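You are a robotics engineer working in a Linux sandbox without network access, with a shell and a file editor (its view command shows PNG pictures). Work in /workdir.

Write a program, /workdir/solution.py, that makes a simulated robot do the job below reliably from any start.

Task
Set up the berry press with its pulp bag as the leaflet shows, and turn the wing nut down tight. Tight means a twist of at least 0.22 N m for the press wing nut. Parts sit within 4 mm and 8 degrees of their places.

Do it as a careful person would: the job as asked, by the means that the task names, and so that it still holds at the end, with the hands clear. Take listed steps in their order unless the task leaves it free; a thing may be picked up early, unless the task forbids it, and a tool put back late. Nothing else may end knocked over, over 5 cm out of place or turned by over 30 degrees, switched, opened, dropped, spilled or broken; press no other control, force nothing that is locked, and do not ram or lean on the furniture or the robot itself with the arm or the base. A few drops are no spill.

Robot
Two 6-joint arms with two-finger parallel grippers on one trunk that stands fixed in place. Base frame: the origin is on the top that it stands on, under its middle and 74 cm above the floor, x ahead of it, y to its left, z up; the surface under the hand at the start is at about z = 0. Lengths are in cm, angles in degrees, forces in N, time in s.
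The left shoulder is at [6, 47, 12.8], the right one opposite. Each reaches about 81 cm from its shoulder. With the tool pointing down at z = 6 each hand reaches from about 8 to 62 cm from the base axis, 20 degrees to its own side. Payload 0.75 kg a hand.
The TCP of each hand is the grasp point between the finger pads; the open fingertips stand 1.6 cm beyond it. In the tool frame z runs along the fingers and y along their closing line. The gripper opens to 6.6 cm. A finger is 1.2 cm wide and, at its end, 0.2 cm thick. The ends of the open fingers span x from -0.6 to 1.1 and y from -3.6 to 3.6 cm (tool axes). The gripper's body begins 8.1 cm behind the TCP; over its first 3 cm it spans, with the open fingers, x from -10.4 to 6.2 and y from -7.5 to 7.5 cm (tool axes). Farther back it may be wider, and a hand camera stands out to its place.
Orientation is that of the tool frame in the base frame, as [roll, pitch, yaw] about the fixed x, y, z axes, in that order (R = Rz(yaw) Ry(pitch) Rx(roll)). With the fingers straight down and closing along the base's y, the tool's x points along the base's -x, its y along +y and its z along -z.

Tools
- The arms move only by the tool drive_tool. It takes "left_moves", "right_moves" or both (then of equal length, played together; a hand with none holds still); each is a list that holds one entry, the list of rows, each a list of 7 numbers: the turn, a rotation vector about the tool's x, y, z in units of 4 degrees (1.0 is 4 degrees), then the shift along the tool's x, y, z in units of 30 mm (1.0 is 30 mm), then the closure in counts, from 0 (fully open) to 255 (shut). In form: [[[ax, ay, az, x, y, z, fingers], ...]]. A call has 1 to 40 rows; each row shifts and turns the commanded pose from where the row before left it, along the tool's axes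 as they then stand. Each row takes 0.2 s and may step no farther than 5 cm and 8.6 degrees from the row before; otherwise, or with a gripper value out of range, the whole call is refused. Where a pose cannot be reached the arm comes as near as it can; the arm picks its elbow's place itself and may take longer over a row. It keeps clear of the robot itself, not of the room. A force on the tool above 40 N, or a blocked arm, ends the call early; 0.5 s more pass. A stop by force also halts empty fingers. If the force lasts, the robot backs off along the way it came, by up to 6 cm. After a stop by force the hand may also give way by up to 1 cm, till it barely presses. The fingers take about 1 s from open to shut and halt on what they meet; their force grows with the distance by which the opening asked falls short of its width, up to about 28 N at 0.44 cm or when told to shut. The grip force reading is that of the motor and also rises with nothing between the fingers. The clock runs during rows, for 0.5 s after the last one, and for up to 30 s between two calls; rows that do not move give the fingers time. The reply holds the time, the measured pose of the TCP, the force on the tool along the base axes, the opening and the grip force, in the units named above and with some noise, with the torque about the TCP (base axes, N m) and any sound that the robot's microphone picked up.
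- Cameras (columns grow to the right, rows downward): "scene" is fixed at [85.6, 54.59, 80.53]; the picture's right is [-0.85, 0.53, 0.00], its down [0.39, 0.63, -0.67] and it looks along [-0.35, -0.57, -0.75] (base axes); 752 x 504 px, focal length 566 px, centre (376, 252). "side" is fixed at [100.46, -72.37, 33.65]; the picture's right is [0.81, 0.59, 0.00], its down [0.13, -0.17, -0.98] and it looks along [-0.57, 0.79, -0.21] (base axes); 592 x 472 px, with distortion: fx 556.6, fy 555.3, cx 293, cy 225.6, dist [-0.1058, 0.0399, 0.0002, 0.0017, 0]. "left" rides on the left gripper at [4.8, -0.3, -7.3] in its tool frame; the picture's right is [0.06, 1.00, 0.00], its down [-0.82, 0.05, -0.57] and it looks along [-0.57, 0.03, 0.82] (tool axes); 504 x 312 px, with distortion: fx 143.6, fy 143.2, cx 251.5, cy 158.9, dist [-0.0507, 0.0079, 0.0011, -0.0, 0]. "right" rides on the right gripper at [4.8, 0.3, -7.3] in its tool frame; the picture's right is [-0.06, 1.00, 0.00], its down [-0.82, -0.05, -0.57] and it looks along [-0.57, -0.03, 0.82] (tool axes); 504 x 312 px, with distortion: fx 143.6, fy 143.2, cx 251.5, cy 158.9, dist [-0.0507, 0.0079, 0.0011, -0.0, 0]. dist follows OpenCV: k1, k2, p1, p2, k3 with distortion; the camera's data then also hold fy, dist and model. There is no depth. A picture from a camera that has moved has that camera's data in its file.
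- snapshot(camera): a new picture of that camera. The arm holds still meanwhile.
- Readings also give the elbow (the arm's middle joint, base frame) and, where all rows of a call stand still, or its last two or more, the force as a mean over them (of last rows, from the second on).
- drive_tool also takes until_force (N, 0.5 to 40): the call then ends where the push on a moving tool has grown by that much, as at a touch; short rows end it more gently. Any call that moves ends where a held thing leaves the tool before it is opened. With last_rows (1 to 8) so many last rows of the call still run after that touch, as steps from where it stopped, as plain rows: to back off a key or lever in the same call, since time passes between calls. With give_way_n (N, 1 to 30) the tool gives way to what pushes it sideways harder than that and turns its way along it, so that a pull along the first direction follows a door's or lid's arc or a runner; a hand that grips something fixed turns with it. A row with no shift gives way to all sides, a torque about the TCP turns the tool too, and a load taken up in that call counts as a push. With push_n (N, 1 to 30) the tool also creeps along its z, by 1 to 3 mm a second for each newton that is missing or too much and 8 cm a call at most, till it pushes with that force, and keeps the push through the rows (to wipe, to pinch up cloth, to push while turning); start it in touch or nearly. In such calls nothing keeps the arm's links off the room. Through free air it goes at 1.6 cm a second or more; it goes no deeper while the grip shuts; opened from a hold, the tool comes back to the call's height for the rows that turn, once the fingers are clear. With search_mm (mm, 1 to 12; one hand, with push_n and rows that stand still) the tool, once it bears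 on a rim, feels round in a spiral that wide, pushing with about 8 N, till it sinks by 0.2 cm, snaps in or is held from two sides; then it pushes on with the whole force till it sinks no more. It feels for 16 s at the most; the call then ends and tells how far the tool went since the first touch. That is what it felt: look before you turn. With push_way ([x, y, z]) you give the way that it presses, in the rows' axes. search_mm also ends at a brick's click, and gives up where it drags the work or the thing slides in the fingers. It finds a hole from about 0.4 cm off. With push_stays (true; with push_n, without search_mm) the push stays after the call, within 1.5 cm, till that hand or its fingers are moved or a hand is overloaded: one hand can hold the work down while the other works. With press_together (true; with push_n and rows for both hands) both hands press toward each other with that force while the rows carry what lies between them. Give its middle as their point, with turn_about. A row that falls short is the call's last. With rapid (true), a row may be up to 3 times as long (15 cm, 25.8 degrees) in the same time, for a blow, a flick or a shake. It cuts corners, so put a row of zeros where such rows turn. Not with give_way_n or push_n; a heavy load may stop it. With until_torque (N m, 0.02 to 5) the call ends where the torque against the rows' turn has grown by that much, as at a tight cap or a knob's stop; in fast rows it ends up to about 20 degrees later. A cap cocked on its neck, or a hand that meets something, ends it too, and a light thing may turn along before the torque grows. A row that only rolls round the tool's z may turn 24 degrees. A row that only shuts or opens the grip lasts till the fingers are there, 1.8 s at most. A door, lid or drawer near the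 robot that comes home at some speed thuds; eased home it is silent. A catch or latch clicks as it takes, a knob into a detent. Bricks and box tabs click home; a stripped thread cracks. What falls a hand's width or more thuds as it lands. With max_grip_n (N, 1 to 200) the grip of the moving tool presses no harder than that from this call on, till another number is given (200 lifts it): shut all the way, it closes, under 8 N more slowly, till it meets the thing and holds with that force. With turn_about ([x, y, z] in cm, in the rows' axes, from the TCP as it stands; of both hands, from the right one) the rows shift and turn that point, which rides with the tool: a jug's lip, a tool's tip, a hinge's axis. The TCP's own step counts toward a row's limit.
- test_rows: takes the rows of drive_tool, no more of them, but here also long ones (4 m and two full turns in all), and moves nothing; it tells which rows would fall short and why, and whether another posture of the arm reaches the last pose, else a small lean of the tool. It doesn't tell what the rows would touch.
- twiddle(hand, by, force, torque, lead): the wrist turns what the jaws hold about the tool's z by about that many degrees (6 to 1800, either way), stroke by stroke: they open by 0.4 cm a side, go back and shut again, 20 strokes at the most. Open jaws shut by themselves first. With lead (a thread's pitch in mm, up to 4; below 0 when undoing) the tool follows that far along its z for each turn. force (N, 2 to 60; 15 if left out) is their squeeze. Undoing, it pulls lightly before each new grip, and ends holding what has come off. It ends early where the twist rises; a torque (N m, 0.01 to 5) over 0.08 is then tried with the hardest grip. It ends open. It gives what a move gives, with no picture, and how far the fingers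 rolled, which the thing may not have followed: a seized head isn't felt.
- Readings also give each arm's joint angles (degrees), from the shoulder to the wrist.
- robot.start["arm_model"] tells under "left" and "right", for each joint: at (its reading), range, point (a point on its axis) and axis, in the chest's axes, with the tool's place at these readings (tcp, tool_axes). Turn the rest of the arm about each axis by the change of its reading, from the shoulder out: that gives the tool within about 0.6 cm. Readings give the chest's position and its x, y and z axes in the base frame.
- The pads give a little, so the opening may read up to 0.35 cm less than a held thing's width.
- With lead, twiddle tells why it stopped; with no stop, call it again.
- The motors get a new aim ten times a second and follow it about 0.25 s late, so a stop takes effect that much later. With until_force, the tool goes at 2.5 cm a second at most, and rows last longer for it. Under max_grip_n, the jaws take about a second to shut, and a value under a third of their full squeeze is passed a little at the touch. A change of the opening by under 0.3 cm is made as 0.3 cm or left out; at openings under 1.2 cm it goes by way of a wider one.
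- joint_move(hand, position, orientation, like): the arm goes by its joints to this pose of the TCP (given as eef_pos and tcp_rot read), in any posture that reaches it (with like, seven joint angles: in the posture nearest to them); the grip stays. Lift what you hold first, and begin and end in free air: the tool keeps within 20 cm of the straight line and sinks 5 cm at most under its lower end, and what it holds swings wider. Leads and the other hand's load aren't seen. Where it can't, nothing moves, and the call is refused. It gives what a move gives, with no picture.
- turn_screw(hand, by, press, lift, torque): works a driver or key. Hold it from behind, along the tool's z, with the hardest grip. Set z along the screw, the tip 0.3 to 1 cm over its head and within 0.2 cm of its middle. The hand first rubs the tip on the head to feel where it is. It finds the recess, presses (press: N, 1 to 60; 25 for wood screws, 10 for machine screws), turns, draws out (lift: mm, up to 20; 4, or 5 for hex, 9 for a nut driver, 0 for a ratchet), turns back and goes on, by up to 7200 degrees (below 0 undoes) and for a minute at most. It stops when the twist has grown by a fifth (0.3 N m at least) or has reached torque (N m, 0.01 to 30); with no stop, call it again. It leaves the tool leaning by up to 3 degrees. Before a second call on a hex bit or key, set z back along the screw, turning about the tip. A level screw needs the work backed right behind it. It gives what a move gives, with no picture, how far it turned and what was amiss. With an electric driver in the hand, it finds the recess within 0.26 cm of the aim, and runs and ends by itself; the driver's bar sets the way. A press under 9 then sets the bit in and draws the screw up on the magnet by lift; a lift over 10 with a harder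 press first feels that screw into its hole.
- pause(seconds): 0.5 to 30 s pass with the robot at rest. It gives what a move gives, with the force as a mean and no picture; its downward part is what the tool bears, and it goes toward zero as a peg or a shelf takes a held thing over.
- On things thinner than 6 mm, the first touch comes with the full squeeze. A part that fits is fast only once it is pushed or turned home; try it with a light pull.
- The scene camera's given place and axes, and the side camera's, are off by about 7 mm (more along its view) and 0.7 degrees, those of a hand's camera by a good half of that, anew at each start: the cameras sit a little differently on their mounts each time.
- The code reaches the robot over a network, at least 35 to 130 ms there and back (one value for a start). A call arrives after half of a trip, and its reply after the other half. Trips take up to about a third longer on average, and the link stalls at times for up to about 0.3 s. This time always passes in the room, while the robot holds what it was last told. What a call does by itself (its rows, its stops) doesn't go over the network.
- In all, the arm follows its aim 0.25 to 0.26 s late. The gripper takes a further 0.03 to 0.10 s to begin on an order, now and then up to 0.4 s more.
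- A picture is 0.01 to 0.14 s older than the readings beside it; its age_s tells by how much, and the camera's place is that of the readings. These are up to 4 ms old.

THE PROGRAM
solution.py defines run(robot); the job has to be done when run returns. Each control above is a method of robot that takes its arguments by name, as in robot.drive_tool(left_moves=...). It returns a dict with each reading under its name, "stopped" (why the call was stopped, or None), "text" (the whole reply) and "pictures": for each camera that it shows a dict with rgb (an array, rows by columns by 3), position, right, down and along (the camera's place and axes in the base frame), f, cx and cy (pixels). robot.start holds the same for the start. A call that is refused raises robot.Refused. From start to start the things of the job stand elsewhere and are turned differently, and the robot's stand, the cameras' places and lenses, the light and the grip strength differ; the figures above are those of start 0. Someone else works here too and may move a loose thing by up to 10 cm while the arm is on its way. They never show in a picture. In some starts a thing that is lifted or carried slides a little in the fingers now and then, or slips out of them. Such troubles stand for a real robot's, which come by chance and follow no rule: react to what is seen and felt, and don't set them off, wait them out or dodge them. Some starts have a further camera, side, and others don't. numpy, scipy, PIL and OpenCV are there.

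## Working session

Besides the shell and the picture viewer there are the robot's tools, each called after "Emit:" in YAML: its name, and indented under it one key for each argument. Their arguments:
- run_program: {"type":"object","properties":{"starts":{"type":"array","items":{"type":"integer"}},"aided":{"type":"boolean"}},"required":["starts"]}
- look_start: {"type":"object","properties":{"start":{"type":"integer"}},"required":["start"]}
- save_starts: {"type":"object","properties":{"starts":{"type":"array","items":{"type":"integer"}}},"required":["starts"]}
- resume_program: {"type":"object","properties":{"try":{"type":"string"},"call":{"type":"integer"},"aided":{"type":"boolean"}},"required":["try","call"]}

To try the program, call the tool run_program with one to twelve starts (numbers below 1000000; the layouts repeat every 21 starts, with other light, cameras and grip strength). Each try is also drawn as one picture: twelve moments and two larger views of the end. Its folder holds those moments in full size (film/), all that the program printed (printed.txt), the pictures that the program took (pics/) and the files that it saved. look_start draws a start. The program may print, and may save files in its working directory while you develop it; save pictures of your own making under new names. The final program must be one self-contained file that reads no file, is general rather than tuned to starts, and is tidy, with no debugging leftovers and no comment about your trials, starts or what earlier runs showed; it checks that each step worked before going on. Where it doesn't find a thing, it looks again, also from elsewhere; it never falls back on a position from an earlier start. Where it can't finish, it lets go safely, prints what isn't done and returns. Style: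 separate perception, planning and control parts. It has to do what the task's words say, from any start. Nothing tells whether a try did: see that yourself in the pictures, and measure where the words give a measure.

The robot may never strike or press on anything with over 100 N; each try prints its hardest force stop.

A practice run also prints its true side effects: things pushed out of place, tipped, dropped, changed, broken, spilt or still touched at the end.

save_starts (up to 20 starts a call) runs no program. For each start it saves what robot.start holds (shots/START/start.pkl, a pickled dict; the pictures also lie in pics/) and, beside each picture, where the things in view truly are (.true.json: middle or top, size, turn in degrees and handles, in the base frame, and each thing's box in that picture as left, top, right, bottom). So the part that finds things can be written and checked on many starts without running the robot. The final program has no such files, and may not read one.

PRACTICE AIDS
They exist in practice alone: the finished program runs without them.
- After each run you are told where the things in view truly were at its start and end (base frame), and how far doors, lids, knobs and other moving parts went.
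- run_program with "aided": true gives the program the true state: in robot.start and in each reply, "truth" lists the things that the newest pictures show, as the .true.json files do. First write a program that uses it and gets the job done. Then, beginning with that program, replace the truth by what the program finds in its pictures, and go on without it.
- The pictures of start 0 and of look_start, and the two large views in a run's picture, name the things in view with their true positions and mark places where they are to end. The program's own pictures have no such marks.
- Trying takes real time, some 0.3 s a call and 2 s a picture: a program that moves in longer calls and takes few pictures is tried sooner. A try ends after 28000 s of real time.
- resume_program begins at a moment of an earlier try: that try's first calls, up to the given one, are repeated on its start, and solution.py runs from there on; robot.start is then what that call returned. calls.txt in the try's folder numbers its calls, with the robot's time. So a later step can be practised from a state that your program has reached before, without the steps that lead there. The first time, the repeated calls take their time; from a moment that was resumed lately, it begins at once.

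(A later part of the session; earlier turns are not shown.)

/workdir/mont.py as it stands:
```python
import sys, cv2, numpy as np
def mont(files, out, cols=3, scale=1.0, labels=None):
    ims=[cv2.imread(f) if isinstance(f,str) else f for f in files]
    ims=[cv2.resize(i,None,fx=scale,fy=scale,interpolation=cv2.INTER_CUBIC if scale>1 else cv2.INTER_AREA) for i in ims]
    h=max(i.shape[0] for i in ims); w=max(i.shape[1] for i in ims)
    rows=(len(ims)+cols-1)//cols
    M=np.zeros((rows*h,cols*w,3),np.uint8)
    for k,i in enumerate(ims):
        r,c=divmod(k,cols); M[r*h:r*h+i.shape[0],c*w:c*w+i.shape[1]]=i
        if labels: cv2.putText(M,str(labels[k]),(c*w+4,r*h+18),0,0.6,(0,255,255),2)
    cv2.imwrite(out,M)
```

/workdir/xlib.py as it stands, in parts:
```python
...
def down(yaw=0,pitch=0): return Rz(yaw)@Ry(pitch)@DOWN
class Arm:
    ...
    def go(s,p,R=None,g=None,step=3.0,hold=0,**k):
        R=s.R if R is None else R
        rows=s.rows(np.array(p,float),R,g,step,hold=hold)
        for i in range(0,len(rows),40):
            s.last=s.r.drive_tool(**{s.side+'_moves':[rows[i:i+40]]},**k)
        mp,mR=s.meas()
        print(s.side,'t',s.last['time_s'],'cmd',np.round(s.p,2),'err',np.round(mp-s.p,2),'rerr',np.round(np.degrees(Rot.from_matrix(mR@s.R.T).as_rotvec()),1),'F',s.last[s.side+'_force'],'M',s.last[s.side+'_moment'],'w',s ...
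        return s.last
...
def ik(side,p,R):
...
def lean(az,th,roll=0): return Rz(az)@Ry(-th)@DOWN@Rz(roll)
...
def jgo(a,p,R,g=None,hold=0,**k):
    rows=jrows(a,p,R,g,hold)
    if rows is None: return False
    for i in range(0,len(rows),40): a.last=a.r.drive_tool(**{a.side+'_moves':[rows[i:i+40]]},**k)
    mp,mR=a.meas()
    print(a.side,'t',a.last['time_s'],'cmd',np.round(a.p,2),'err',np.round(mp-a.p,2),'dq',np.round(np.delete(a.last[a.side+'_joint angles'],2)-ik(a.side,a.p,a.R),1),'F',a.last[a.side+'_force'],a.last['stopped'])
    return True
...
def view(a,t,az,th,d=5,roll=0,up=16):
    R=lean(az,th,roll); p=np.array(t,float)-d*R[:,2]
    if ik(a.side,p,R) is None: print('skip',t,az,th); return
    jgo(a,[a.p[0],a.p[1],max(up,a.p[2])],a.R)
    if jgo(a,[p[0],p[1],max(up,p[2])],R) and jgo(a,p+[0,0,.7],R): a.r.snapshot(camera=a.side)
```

View /workdir/tmp/b.png

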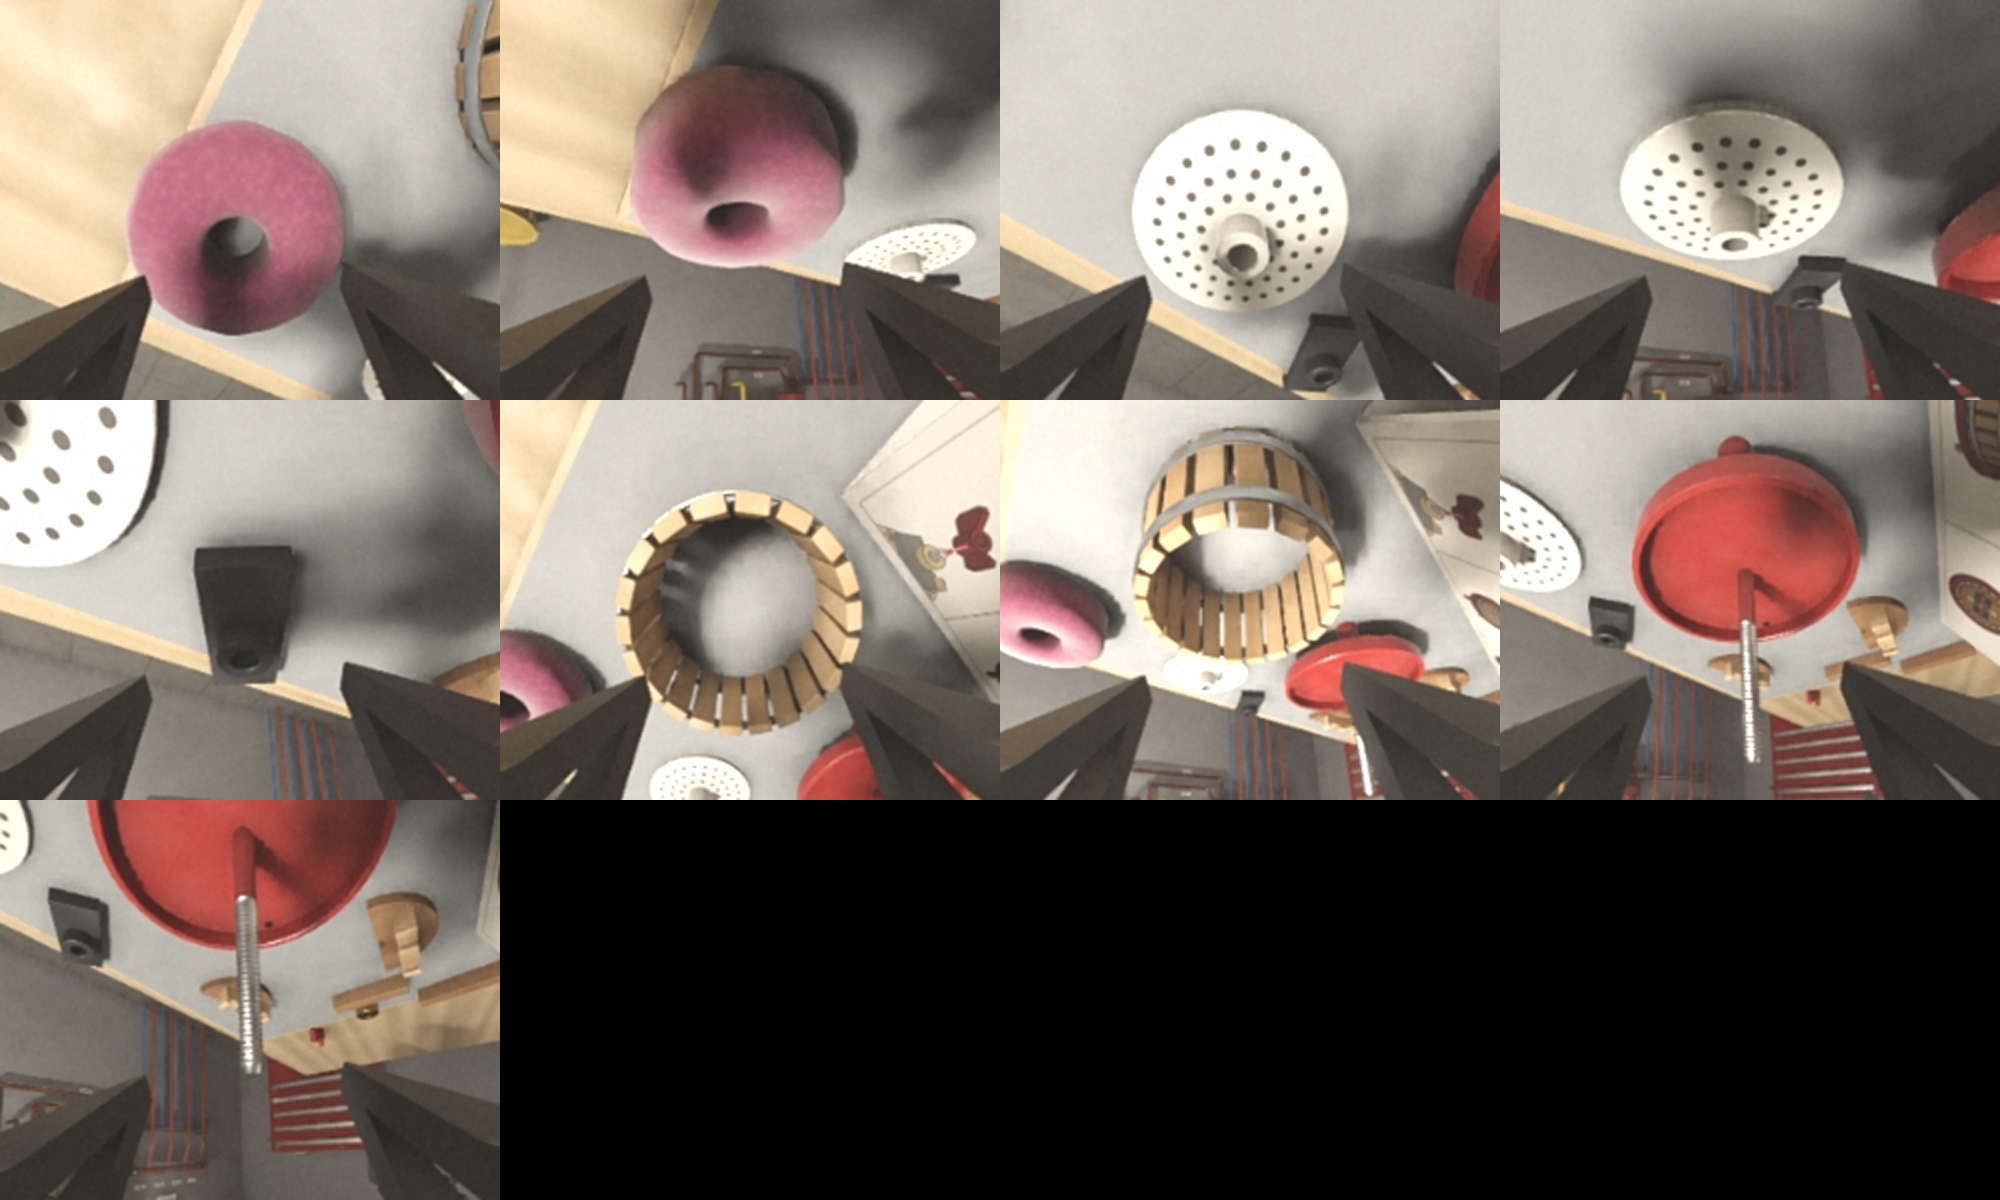

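View /workdir/tmp/a.png

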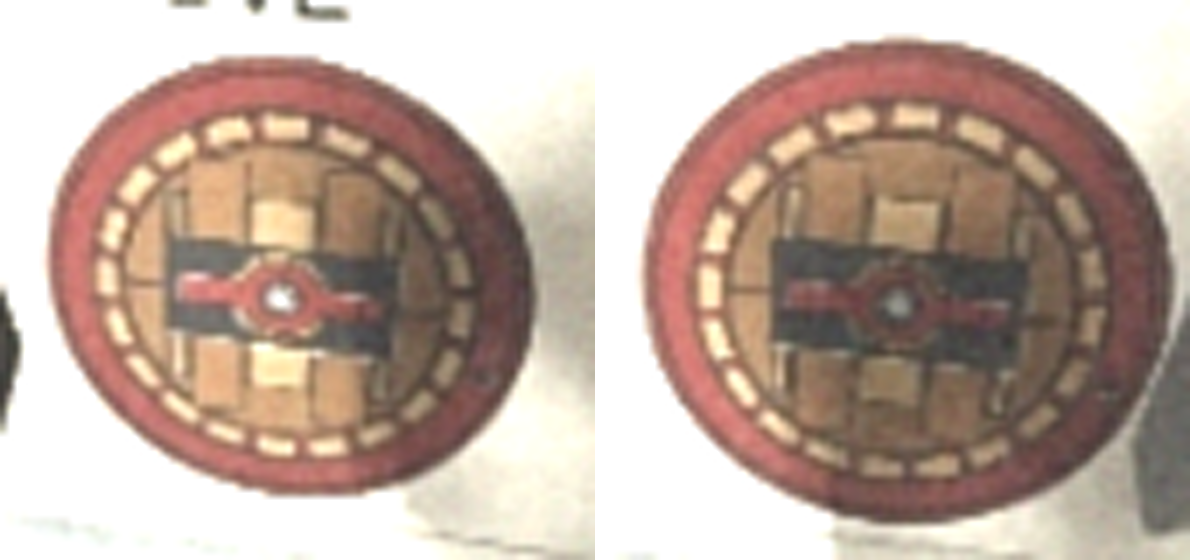

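```bash
mkdir -p /workdir/src; cd /workdir; cat > src/a_geometry.py <<'E'
import cv2
import numpy as np
from scipy.spatial.transform import Rotation

# =============================================================================
# Geometry: poses (4 x 4, cm), meshes of the kit, the arm's kinematics
# =============================================================================

UP = np.array([0.0, 0.0, 1.0])
DOWN = np.diag([-1.0, 1.0, -1.0])


def rot(axis, degrees):
    c, s = np.cos(np.radians(degrees)), np.sin(np.radians(degrees))
    if axis == "x":
        return np.array([[1, 0, 0], [0, c, -s], [0, s, c]])
    if axis == "y":
        return np.array([[c, 0, s], [0, 1, 0], [-s, 0, c]])
    return np.array([[c, -s, 0], [s, c, 0], [0, 0, 1]])


def pose(position=(0, 0, 0), axes=np.eye(3)):
    T = np.eye(4)
    T[:3, :3], T[:3, 3] = axes, position
    return T


def flat_pose(x, y, z, yaw=0.0):
    return pose((x, y, z), rot("z", yaw))


def inv(T):
    return pose(-T[:3, :3].T @ T[:3, 3], T[:3, :3].T)


def apply(T, points):
    return np.asarray(points, float) @ T[:3, :3].T + T[:3, 3]


def shifted(T, shift):
    return pose(T[:3, 3] + shift, T[:3, :3])


def exp_rot(vector):
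    return cv2.Rodrigues(np.asarray(vector, float))[0]


def log_rot(axes):
    return Rotation.from_matrix(axes).as_rotvec()


def moved(T, twist):
    """T shifted by twist[:3] and turned about its own origin by twist[3:] (base axes, rad)."""
    return pose(T[:3, 3] + twist[:3], exp_rot(twist[3:]) @ T[:3, :3])


def twist_between(A, B):
    """The twist that takes pose A to pose B."""
    return np.r_[B[:3, 3] - A[:3, 3], log_rot(B[:3, :3] @ A[:3, :3].T)]


def unit(vectors):
    vectors = np.asarray(vectors, float)
    return vectors / (np.linalg.norm(vectors, axis=-1, keepdims=True) + 1e-12)


def heading(vector):
    return np.degrees(np.arctan2(vector[1], vector[0]))


def yaw_of(T):
    return heading(T[:3, 0])


def tilt_of(T):
    return np.degrees(np.arccos(np.clip(T[2, 2], -1, 1)))


def wrap(degrees, period=360.0):
    return (degrees + period / 2) % period - period / 2


def lean_axes(towards, lean):
    """Tool axes with the fingers leaning by `lean` from straight down towards a heading."""
    return rot("z", towards) @ rot("y", -lean) @ DOWN


def triangulate(outline):
    """Ear clipping of a simple anticlockwise polygon."""
    def turn(a, b, c):
        return (b[0] - a[0]) * (c[1] - a[1]) - (b[1] - a[1]) * (c[0] - a[0])
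    left, triangles = list(range(len(outline))), []
    while len(left) > 2:
        for k in range(len(left)):
            ear = left[k - 2], left[k - 1], left[k]
            a, b, c = (outline[i] for i in ear)
            if turn(a, b, c) > 1e-9 and not any(
                    min(turn(a, b, outline[i]), turn(b, c, outline[i]), turn(c, a, outline[i])) > -1e-9
                    for i in left if i not in ear):
                triangles.append(ear)
                del left[k - 1]
                break
        else:
            break
    return triangles


def prism(outline, low, high, stuff, place=np.eye(4)):
    """A solid: an anticlockwise outline in xy, raised from z = low to z = high."""
    n = len(outline)
    points = [(x, y, z) for z in (low, high) for x, y in outline]
    caps = triangulate(outline)
    faces = [t[::-1] for t in caps] + [tuple(i + n for i in t) for t in caps]
    for i in range(n):
        j = (i + 1) % n
        faces += [(i, j, j + n), (i, j + n, i + n)]
    return apply(place, points), np.array(faces), [stuff] * len(faces)


def box(x0, x1, y0, y1, z0, z1, stuff, place=np.eye(4)):
    return prism([(x0, y0), (x1, y0), (x1, y1), (x0, y1)], z0, z1, stuff, place)


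def upright_prism(outline, y0, y1, stuff):
    """A solid: an anticlockwise outline in xz, reaching from y = y0 to y = y1."""
    return prism(outline, -y1, -y0, stuff, pose(axes=rot("x", 90)))


def turned(profile, stuff, sides=24, place=np.eye(4)):
    """A solid of revolution about z from a closed anticlockwise (radius, z) profile."""
    n = len(profile)
    angles = np.arange(sides) * 2 * np.pi / sides
    grow = 1 + (np.pi / sides) ** 2 / 3
    points = [(grow * r * np.cos(a), grow * r * np.sin(a), z) for r, z in profile for a in angles]
    faces = []
    for i in range(n):
        j = (i + 1) % n
        for k in range(sides):
            a, b, c, d = (row * sides + (col % sides if profile[row][0] else 0)
                          for row, col in ((i, k), (i, k + 1), (j, k + 1), (j, k)))
            faces += [t for t in ((a, b, c), (a, c, d)) if len(set(t)) == 3]
    return apply(place, points), np.array(faces), [stuff] * len(faces)


def tube(inner, outer, low, high, stuff, sides=24, place=np.eye(4)):
    return turned([(inner, low), (outer, low), (outer, high), (inner, high)], stuff, sides, place)


class Mesh:
    """Closed solids as triangles, with the edges that a picture can show."""

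    def __init__(self, *solids):
        starts = np.cumsum([0] + [len(s[0]) for s in solids])
        self.points = np.vstack([s[0] for s in solids])
        self.faces = np.vstack([s[1] + k for s, k in zip(solids, starts)])
        self.stuff = np.concatenate([s[2] for s in solids])
        a, b, c = self.points[self.faces].transpose(1, 0, 2)
        self.normals = unit(np.cross(b - a, c - a))
        self.offsets = (self.normals * a).sum(1)
        face_of = {(t[k - 1], t[k]): i for i, t in enumerate(self.faces.tolist()) for k in range(3)}
        edges = np.array([(i, j, f, face_of[j, i]) for (i, j), f in face_of.items() if i < j and (j, i) in face_of])
        bend = (self.normals[edges[:, 2]] * self.normals[edges[:, 3]]).sum(1)
        self.edges = edges[bend < 0.9999]
        self.sharp = bend[bend < 0.9999] < 0.78
        self.centre = (self.points.min(0) + self.points.max(0)) / 2
        self.radius = np.linalg.norm(self.points - self.centre, axis=1).max()
E
cat > src/a_kit.py <<'E'


# What things are made of, as far as their colour goes.
RED, PINK, WHITE, BLACK, BRASS, BROWN, PINE, STEEL, MAT, PAPER = range(10)

BOARD_TOP = 0.9


def base_mesh(r=7.9, wall=0.5, under=1.5, floor=2.1, rim=3.4, red=7.0, rod=0.5, top=16.8):
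    pan = turned([(0, under), (r, under), (r, rim), (r - wall, rim), (r - wall, floor), (0, floor)], RED, 48)
    return Mesh(pan, tube(0, rod, floor, red, RED, 16), tube(0, rod, red, top, STEEL, 16))


def grate_mesh(r=5.25, disc=0.4, hub=1.1, bore=0.65, top=2.6):
    return Mesh(turned([(bore, 0), (r, 0), (r, disc), (hub, disc), (hub, top), (bore, top)], WHITE, 36))


def bag_mesh(r=5.0, bore=1.5, top=4.0, power=2.8):
    angles = np.arange(20) * np.pi / 10
    c, s = (np.sign(v) * np.abs(v) ** (2 / power) for v in (np.cos(angles), np.sin(angles)))
    return Mesh(turned(list(zip((r + bore) / 2 + (r - bore) / 2 * c, top / 2 * (1 + s))), PINK, 28))


def drum_mesh(inner=5.4, outer=6.05, top=7.0, band=6.2, z0=0.8, z1=1.6, z2=5.4, z3=6.2):
    return Mesh(tube(inner, outer, 0, top, PINE, 40), tube(outer, band, z0, z1, STEEL, 40),
                tube(outer, band, z2, z3, STEEL, 40))


def plate_mesh(r=5.2, gap=0.05, notch=0.7, disc=0.8, y0=1.7, y1=3.3, end=3.8, a=1.1, b=3.2, seat=2.2, top=3.2):
    def arc(radius, n):
        edge = np.arcsin(gap / radius)
        return [(radius * np.cos(t), radius * np.sin(t)) for t in np.linspace(edge, np.pi - edge, n)]
    batten = [(-end, disc), (end, disc), (end, top), (b, top), (b, seat), (a, seat), (a, top),
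              (-a, top), (-a, seat), (-b, seat), (-b, top), (-end, top)]
    return Mesh(prism(arc(r, 19) + arc(notch, 7)[::-1], 0, disc, BROWN), upright_prism(batten, y0, y1, PINE))


def block_mesh(w=0.9, l=4.5, top=2.0):
    return Mesh(box(-w, w, -l, l, 0, top, BROWN))


def yoke_mesh(l=3.8, w=1.8, low=0.0, deck=1.5, boss=1.2, bore=0.65, top=2.5):
    return Mesh(box(-l, l, -w, w, low, deck, BLACK), tube(bore, boss, deck, top, BLACK))


def ring_mesh(r=1.6, bore=0.65, top=1.0):
    return Mesh(tube(bore, r, 0, top, BRASS))


def nut_mesh(hub=1.25, bore=0.6, neck=2.0, half=0.35, span=3.3, z0=0.3, z1=0.8, z2=2.3, x2=2.8, top=2.8, x3=2.0):
    wing = [(hub - 0.1, z0), (span, z1), (span, z2), (x2, top), (x3, top), (hub - 0.1, neck)]
    return Mesh(tube(bore, hub, 0, neck, RED), upright_prism(wing, -half, half, RED),
                upright_prism([(-x, z) for x, z in wing[::-1]], -half, half, RED))


def board_mesh(l=34.0, w=26.5, lip=0.5):
    return Mesh(box(-l, l, -w, w, -BOARD_TOP, -0.01, PINE), box(lip - l, l - lip, lip - w, w - lip, -0.01, 0, MAT))


def leaflet_mesh(l=21.0, front=-9.65, back=9.0, top=26.5):
    return Mesh(prism([(front, 0), (back, 0), (back, top)], -l, l, PAPER, pose(axes=rot("z", 90) @ rot("x", 90))))
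E
cat > src/b_vision.py <<'E'


# =============================================================================
# Perception, part 1: fitting the meshes to pictures
# =============================================================================

def information(shift, tilt, yaw=None):
    """Inverse covariance of a twist from standard deviations (cm; degrees)."""
    turn = np.radians([tilt, tilt, tilt if yaw is None else yaw])
    return np.diag(1 / np.r_[np.broadcast_to(shift, 3), turn] ** 2)


class Placed:
    """Something with a pose, and what is believed about it before a fit (None: it is fixed)."""

    def __init__(self, T, trust=None):
        self.T, self.prior, self.trust = T, T, trust


class Body(Placed):
    def __init__(self, mesh, T, trust=None, shown=True):
        super().__init__(T, trust)
        self.mesh, self.shown = mesh, shown


class View(Placed):
    """One picture with its lens; the pose's axes are right, down and along."""

    def __init__(self, picture, trust=None):
        u, _, vt = np.linalg.svd(np.column_stack([picture[k] for k in ("right", "down", "along")]))
        super().__init__(pose(picture["position"], u @ vt), trust)
        self.rgb = np.asarray(picture["rgb"])
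        self.focal = np.array([picture["f"], picture.get("fy", picture["f"])])
        self.middle = np.array([picture["cx"], picture["cy"]]) - (0 if "dist" in picture else 0.5)
        self.dist = np.array(picture.get("dist", np.zeros(5)), float)
        self.size = np.array(self.rgb.shape[1::-1])
        tone = np.sqrt(self.rgb.astype(np.float32) + 8)
        r, g, b = cv2.split(tone)
        self.channels = cv2.merge([(r + 2 * g + b) / 4, 1.2 * (r - g), 0.9 * ((r + g) / 2 - b)])

    def pixels(self, points):
        """Pixels of base frame points; those behind the camera land far outside the picture."""
        local = apply(inv(self.T), points)
        depth = np.maximum(local[..., 2], 1e-2)
        x, y = np.clip(local[..., 0] / depth, -6, 6), np.clip(local[..., 1] / depth, -6, 6)
        x = np.where(local[..., 2] > 0.5, x, 6)
        k1, k2, p1, p2, k3 = self.dist
        r2 = x * x + y * y
        gain = 1 + r2 * (k1 + r2 * (k2 + r2 * k3))
        bent = np.stack([x * gain + 2 * p1 * x * y + p2 * (r2 + 2 * x * x),
                         y * gain + p1 * (r2 + 2 * y * y) + 2 * p2 * x * y], -1)
        return bent * self.focal + self.middle

    def inside(self, pixels, margin=3):
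        return ((pixels >= margin) & (pixels <= self.size - 1 - margin)).all(-1)

    def look_up(self, image, pixels):
        """Bilinear samples of an image at an (n, m, 2) array of pixels."""
        return cv2.remap(image, pixels.astype(np.float32), None, cv2.INTER_LINEAR, borderMode=cv2.BORDER_REPLICATE)


def hidden(eye, points, bodies, slack=0.12):
    """Which points lie behind a body, seen from eye."""
    result = np.zeros(len(points), bool)
    for body in bodies:
        to_local = inv(body.T)
        mesh, local_eye = body.mesh, apply(to_local, eye)
        rays = apply(to_local, points) - local_eye
        lengths = np.linalg.norm(rays, axis=1)
        along = np.clip(rays @ (mesh.centre - local_eye) / lengths ** 2, 0, 1)
        near = np.linalg.norm(local_eye + along[:, None] * rays - mesh.centre, axis=1) < mesh.radius
        near = np.flatnonzero(near & ~result)
        facing = mesh.normals @ local_eye - mesh.offsets > 1e-3
        if len(near) and facing.any():
            corners = mesh.points[mesh.faces[facing]] - local_eye
            solver = np.linalg.inv(corners.transpose(0, 2, 1)).astype(np.float32)
            ends = (rays[near] * (1 - slack / lengths[near, None])).astype(np.float32)
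            a, b, c = (ends @ solver[:, k].T for k in range(3))
            result[near] = ((np.minimum(np.minimum(a, b), c) > 0) & (a + b + c > 1)).any(1)
    return result


class Outline:
    """Points on the edges of one body that one view shows."""

    def __init__(self, view, body, bodies, spacing=2.5, most=500):
        self.view, self.body = view, body
        mesh, eye = body.mesh, view.T[:3, 3]
        facing = mesh.normals @ apply(inv(body.T), eye) > mesh.offsets
        one, other = facing[mesh.edges[:, 2]], facing[mesh.edges[:, 3]]
        drawn = (one != other) | (mesh.sharp & one)
        edges, rim, first = mesh.edges[drawn], (one != other)[drawn], one[drawn]
        starts = mesh.points[np.where(first, edges[:, 0], edges[:, 1])]
        ends = mesh.points[np.where(first, edges[:, 1], edges[:, 0])]
        a, b = (unit(apply(body.T, p) - eye) for p in (starts, ends))
        total = np.r_[0, np.cumsum(np.linalg.norm(a - b, axis=1) * view.focal[0])]
        step = max(spacing, total[-1] / most)
        marks = np.arange(step / 2, total[-1], step)
        k = np.searchsorted(total, marks) - 1
        local = starts[k] + ((marks - total[k]) / np.diff(total)[k])[:, None] * (ends - starts)[k]
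        points = apply(body.T, local)
        pixels = view.pixels(points)
        tangents = unit(view.pixels(points + 0.02 * unit(ends - starts)[k] @ body.T[:3, :3].T) - pixels)
        keep = view.inside(pixels)
        keep[keep] = ~hidden(eye, points[keep], bodies)
        self.all = len(keep)
        self.local, self.pixels, self.tangents, self.rim = local[keep], pixels[keep], tangents[keep], rim[k][keep]
        self.stuff = mesh.stuff[np.where(first, edges[:, 2], edges[:, 3])][k][keep]
        self.normals = self.tangents[:, ::-1] * [-1, 1]

    def scan(self, reach):
        """Look across each edge point for steps in the picture: their offsets and strengths."""
        offsets = np.arange(-reach - 1, reach + 1.01, 0.5)
        line = self.pixels[:, None] + offsets[:, None] * self.normals[:, None]
        colours = sum(self.view.look_up(self.view.channels, line + side * self.tangents[:, None])
                      for side in (-1, 0, 1)) / 3
        slope = np.linalg.norm(colours[:, 2:] - colours[:, :-2], axis=2)
        before, peak, after = slope[:, :-2], slope[:, 1:-1], slope[:, 2:]
        is_step = (peak >= before) & (peak > after)
        self.offsets = offsets[2:-2] + 0.25 * (before - after) / np.minimum(before - 2 * peak + after, -1e-6) * is_step
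        self.strengths = is_step * peak ** 2 / (peak ** 2 + 0.45 ** 2)

    def pull(self, blur):
        """How far each edge point should move across its edge, and the weight of that."""
        points = apply(self.body.T, self.local)
        across = ((self.view.pixels(points) - self.pixels) * self.normals).sum(1)
        gaps = self.offsets - across[:, None]
        votes = self.strengths * np.exp(-0.5 * (gaps / blur) ** 2)
        total = votes.sum(1)
        return points, (votes * gaps).sum(1) / (total + 1e-9), total / (total + 0.25)

    def gradients(self, points):
        """Pixels across the edge for each cm that a point moves along the base axes."""
        here = self.view.pixels(points)
        return np.stack([((self.view.pixels(points + 0.01 * e) - here) * self.normals).sum(1)
                         for e in np.eye(3)], 1) / 0.01


def fit(views, bodies, blurs=(4, 2.5, 1.5, 1.0, 0.7), noise=1.2, most=500):
    """Move the free views and bodies till the edges agree. Returns the outlines and the covariance."""
    free = [thing for thing in views + bodies if thing.trust is not None]
    slot = {id(thing): slice(6 * i, 6 * i + 6) for i, thing in enumerate(free)}
    outlines, H = [], np.eye(6 * len(free))
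    for blur in blurs:
        outlines = [Outline(view, body, bodies, most=most) for view in views for body in bodies
                    if body.shown and (id(view) in slot or id(body) in slot)]
        outlines = [o for o in outlines if len(o.local)]
        for o in outlines:
            o.scan(np.ceil(2.5 * blur))
            o.slopes = o.gradients(apply(o.body.T, o.local))
        for _ in range(4):
            H, g = np.zeros((6 * len(free),) * 2), np.zeros(6 * len(free))
            for thing in free:
                s = slot[id(thing)]
                H[s, s] += thing.trust
                g[s] += thing.trust @ twist_between(thing.T, thing.prior)
            for o in outlines:
                points, gaps, weights = o.pull(blur)
                weights = weights / (noise ** 2 + 0.5 * blur ** 2)
                parts = [(slot[id(t)], sign * np.hstack([o.slopes, np.cross(points - t.T[:3, 3], o.slopes)]))
                         for t, sign in ((o.body, 1), (o.view, -1)) if id(t) in slot]
                for s, J in parts:
                    g[s] += J.T @ (weights * gaps)
                    for s2, J2 in parts:
                        H[s, s2] += J.T @ (weights[:, None] * J2)
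            step = np.linalg.solve(H, g)
            for thing in free:
                thing.T = moved(thing.T, 1.3 * step[slot[id(thing)]])
    covariance = np.linalg.inv(H)
    for thing in free:
        thing.covariance = covariance[slot[id(thing)], slot[id(thing)]]
    return outlines
E
cat > dev.py <<'E'
import json,glob,pickle,os,time,sys
from mont import mont
for f in sorted(glob.glob('/workdir/src/[ab]_*.py')): exec(compile(open(f).read(),f,'exec'))
np.set_printoptions(precision=2,suppress=True,linewidth=170)
def loadpic(png):
    d=json.load(open(png[:-4]+'.json')); d['rgb']=cv2.imread(png)[:,:,::-1].copy(); return d
NAMES={'berry press base':'base','drain grate':'grate','berry pulp bag':'bag','slatted press drum':'drum','half-round press plate':'plate','press block':'block','press yoke':'yoke','thrust ring':'ring','press wing nut':'nut','leaflet':'leaflet','project board':'board'}
def truth_pose(t):
    k=NAMES[t['name']]; c=t['centre']; T=flat_pose(c[0],c[1],c[2]-t['size'][2]/2,t['yaw'])
    if k=='plate': T=T@pose((0,-2.6,0))
    if k=='board': T[2,3]=0.9
    return k,T
def draw(view,bodies,scale=3,crop=None,col=(0,255,0),gain=1):
    im=cv2.resize(cv2.convertScaleAbs(view.rgb[:,:,::-1],alpha=gain),None,fx=scale,fy=scale,interpolation=cv2.INTER_CUBIC)
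    for b in bodies:
        if not b.shown: continue
        o=Outline(view,b,bodies,spacing=max(1,5/scale),most=2000)
        for p in np.round((o.pixels+0.5)*scale-0.5).astype(int): im[p[1]:p[1]+1+(scale>3),p[0]:p[0]+1+(scale>3)]=col
    if crop is not None:
        x,y,w,h=[int(v*scale) for v in crop]; x=max(0,min(x,im.shape[1]-w)); y=max(0,min(y,im.shape[0]-h)); im=im[y:y+h,x:x+w]
    return im
def around(view,b,w,h=None):
    p=view.pixels(apply(b.T,b.mesh.centre)); h=h or w; return (p[0]-w/2,p[1]-h/2,w,h)
E
cat > t1.py <<'E'
from dev import *
M={k:globals()[k+'_mesh']() for k in NAMES.values()}
tr=json.load(open('shots/0/pics/000_scene.true.json'))['things']
ims=[]
for cam in ('scene','side'):
    B=[Body(M[k],T) for k,T in map(truth_pose,tr)]
    v=View(loadpic(f'shots/0/pics/000_{cam}.png'),information(1,1))
    t=time.time(); fit([v],B,blurs=(6,4,2.5,1.5,1,.7)); print(time.time()-t,twist_between(v.prior,v.T)*[1,1,1,57.3,57.3,57.3])
    ims.append(draw(v,B,4,(250,100,440,370) if cam=='scene' else (30,130,440,300)))
cv2.imwrite('tmp/a.png',ims[0])
E
python3 t1.py
```

```text
0.23600125312805176 [-0.33  0.34  0.08 -0.18 -1.07  0.08]
0.19255638122558594 [-0.31  1.18  0.14  0.   -0.07 -0.06]
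```

View /workdir/tmp/a.png

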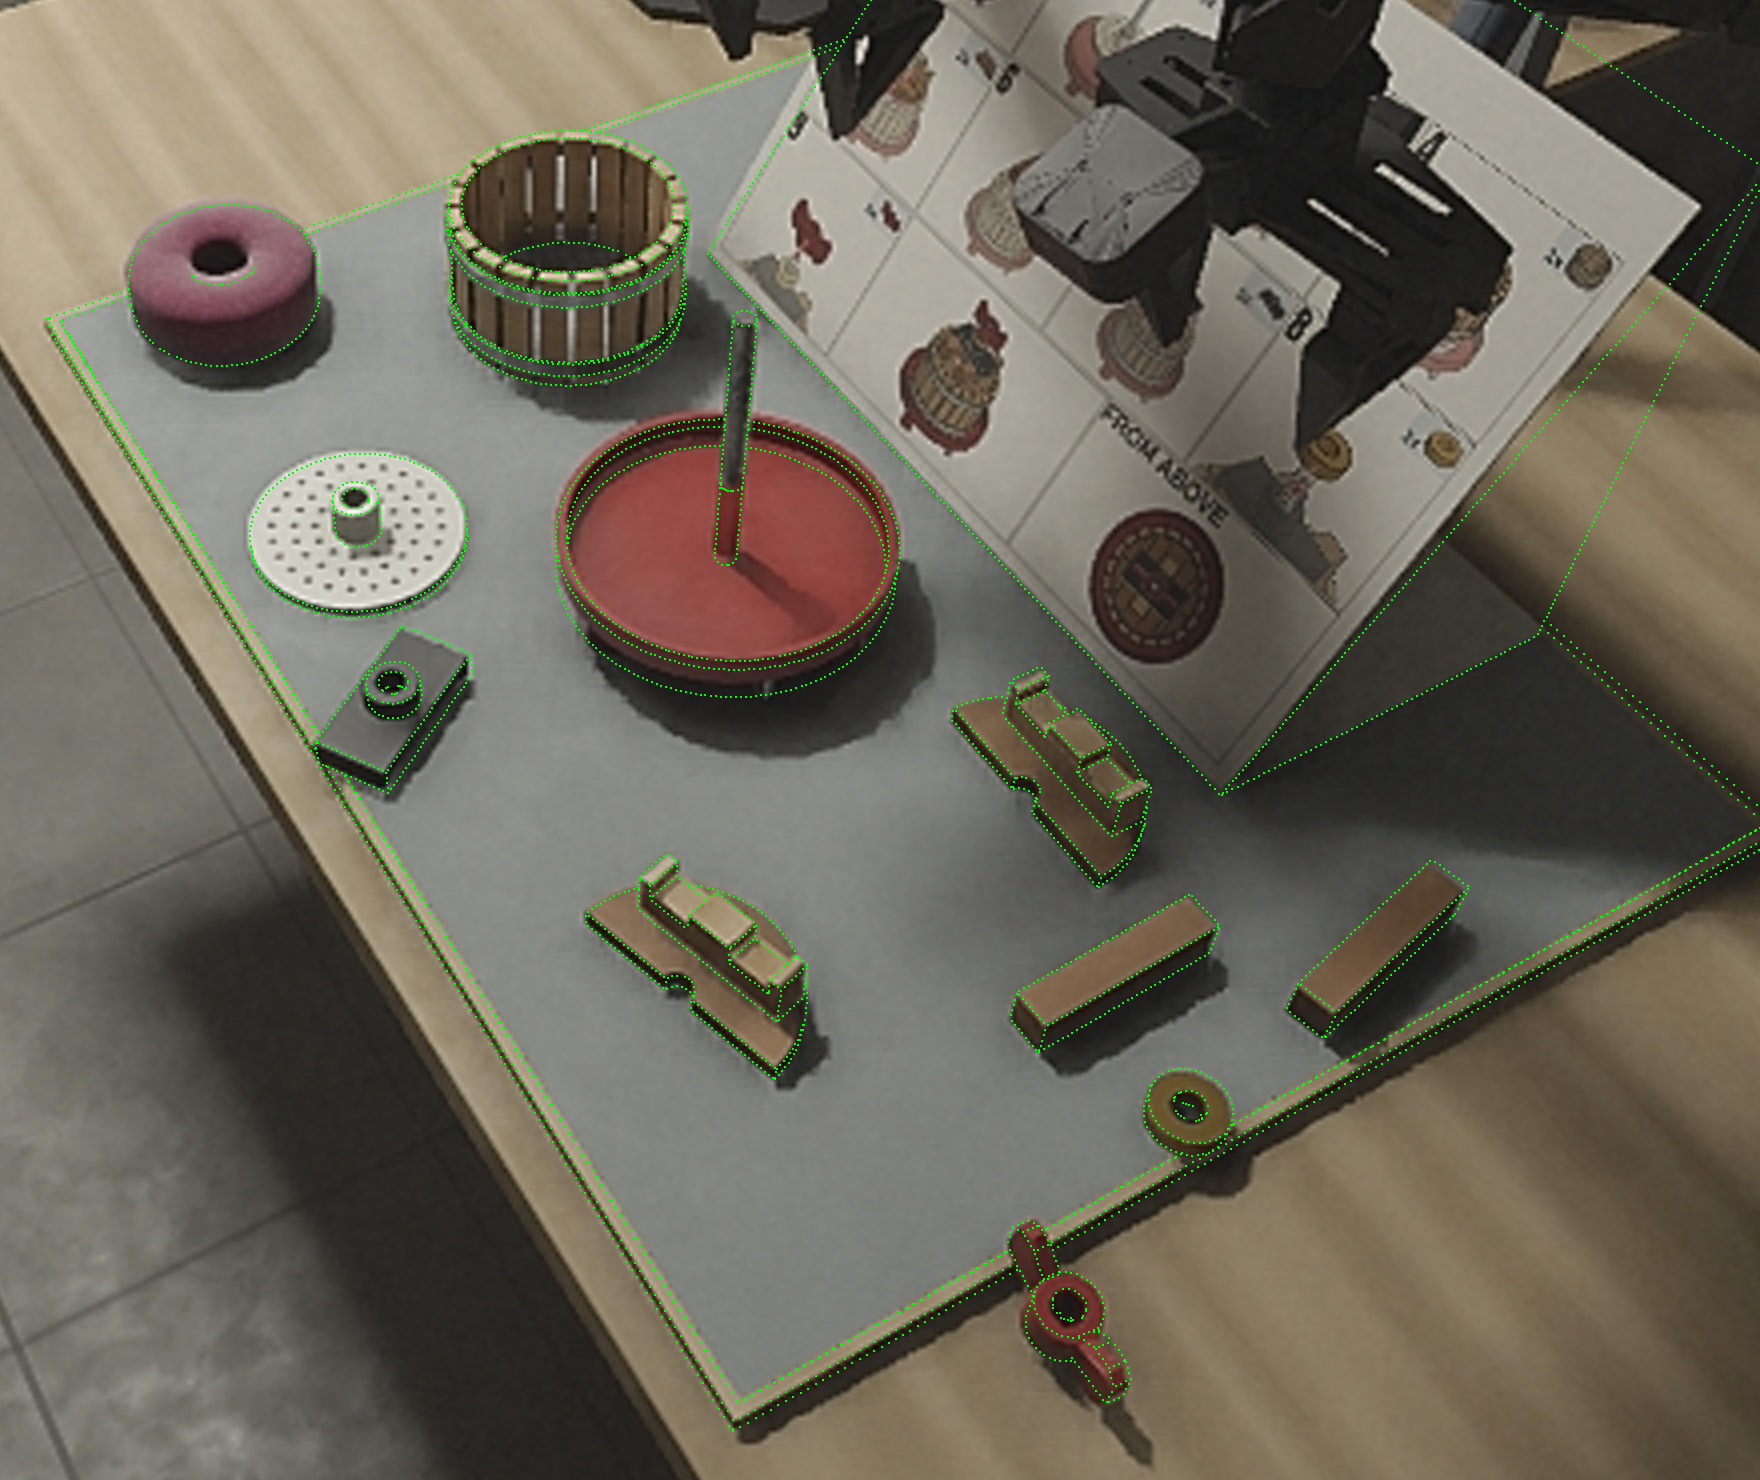

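```bash
cd /workdir; cat > logger.py <<'E'

class Logged:
    """Development only: records every call and reply."""
    def __init__(s,robot):
        s._r=robot; s.start=robot.start; s.Refused=robot.Refused; s._log=[]; s._add('start',{},robot.start)
    def _add(s,name,k,r):
        import cv2
        d={a:b for a,b in r.items() if a!='pictures'}
        d['pictures']={c:{a:(b if a!='rgb' else cv2.imencode('.png',b)[1]) for a,b in p.items()} for c,p in r.get('pictures',{}).items()}
        s._log.append((name,k,d))
    def note(s,tag,**k): s._log.append(('note',tag,k))
    def __getattr__(s,name):
        def call(**k):
            r=getattr(s._r,name)(**k); s._add(name,k,r); return r
        return call
    def save(s):
        import pickle
        pickle.dump(s._log,open('log.pkl','wb'))
_run=run
def run(robot):
    robot=Logged(robot)
    try: _run(robot)
    finally: robot.save()
E
cat >> dev.py <<'E'
def loadlog(run):
    L=pickle.load(open(glob.glob(f'/workdir/runs/{run}*/log.pkl')[0],'rb'))
    return L
def pic(p):
    p=dict(p); p['rgb']=cv2.imdecode(p['rgb'],cv2.IMREAD_COLOR); return p
E
cat > ex3.py <<'E'
def run(robot):
    rng=np.random.default_rng(int(robot.start['pictures']['scene']['f']))
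    L=Arm(robot,'left'); R=Arm(robot,'right')
    for a in (L,R): a.p=a.p+[0,0,0.8]; a.R=DOWN.copy()
    jgo(R,[35,-45,28],down(0)); jgo(L,[35,45,28],down(0))
    robot.snapshot(camera='scene')
    for a,s in ((R,-1),(L,1)):
        jgo(a,[45,s*30,24],lean(-s*30,20))
        n=0
        while n<32:
            p=np.array([rng.uniform(38,60),s*rng.uniform(-2,32),rng.uniform(13,26)])
            if n%2: p[:2]=np.array([40.2,-1.3])+rng.normal(0,2,2); p[2]=rng.uniform(23,26)
            if np.hypot(p[0]-40,p[1]+1)<16 and p[2]<23: continue
            az=np.degrees(np.arctan2(p[1]-s*47,p[0]-6))+rng.uniform(-60,60); th=rng.uniform(0,55)
            Rm=lean(az,th); w=p-20*Rm[:,2]; q=ik(a.side,p,Rm)
            if q is None or w[0]<26 or q[2]<20 or q[4]>120 or q[4]<15: continue
            jgo(a,[a.p[0],a.p[1],max(a.p[2],23)],a.R) if a.p[2]<23 else None
            if p[2]<23 and not jgo(a,[p[0],p[1],23],Rm): continue
            if jgo(a,p,Rm,hold=1): robot.note('cmd',side=a.side,p=a.p,R=a.R); robot.snapshot(camera=a.side); n+=1
        jgo(a,[a.p[0],a.p[1],max(a.p[2],23)],a.R)
        jgo(a,[42,s*24,24],lean(-s*30,0))
        for g in (0,64,128,192,230,255,0):
            a.go(a.p,g=g,hold=3); robot.note('fingers',side=a.side,g=g); robot.snapshot(camera=a.side)
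        jgo(a,[35,s*45,28],down(0))
E
cat xlib.py ex3.py logger.py > solution.py
```

```text
(no output)
```

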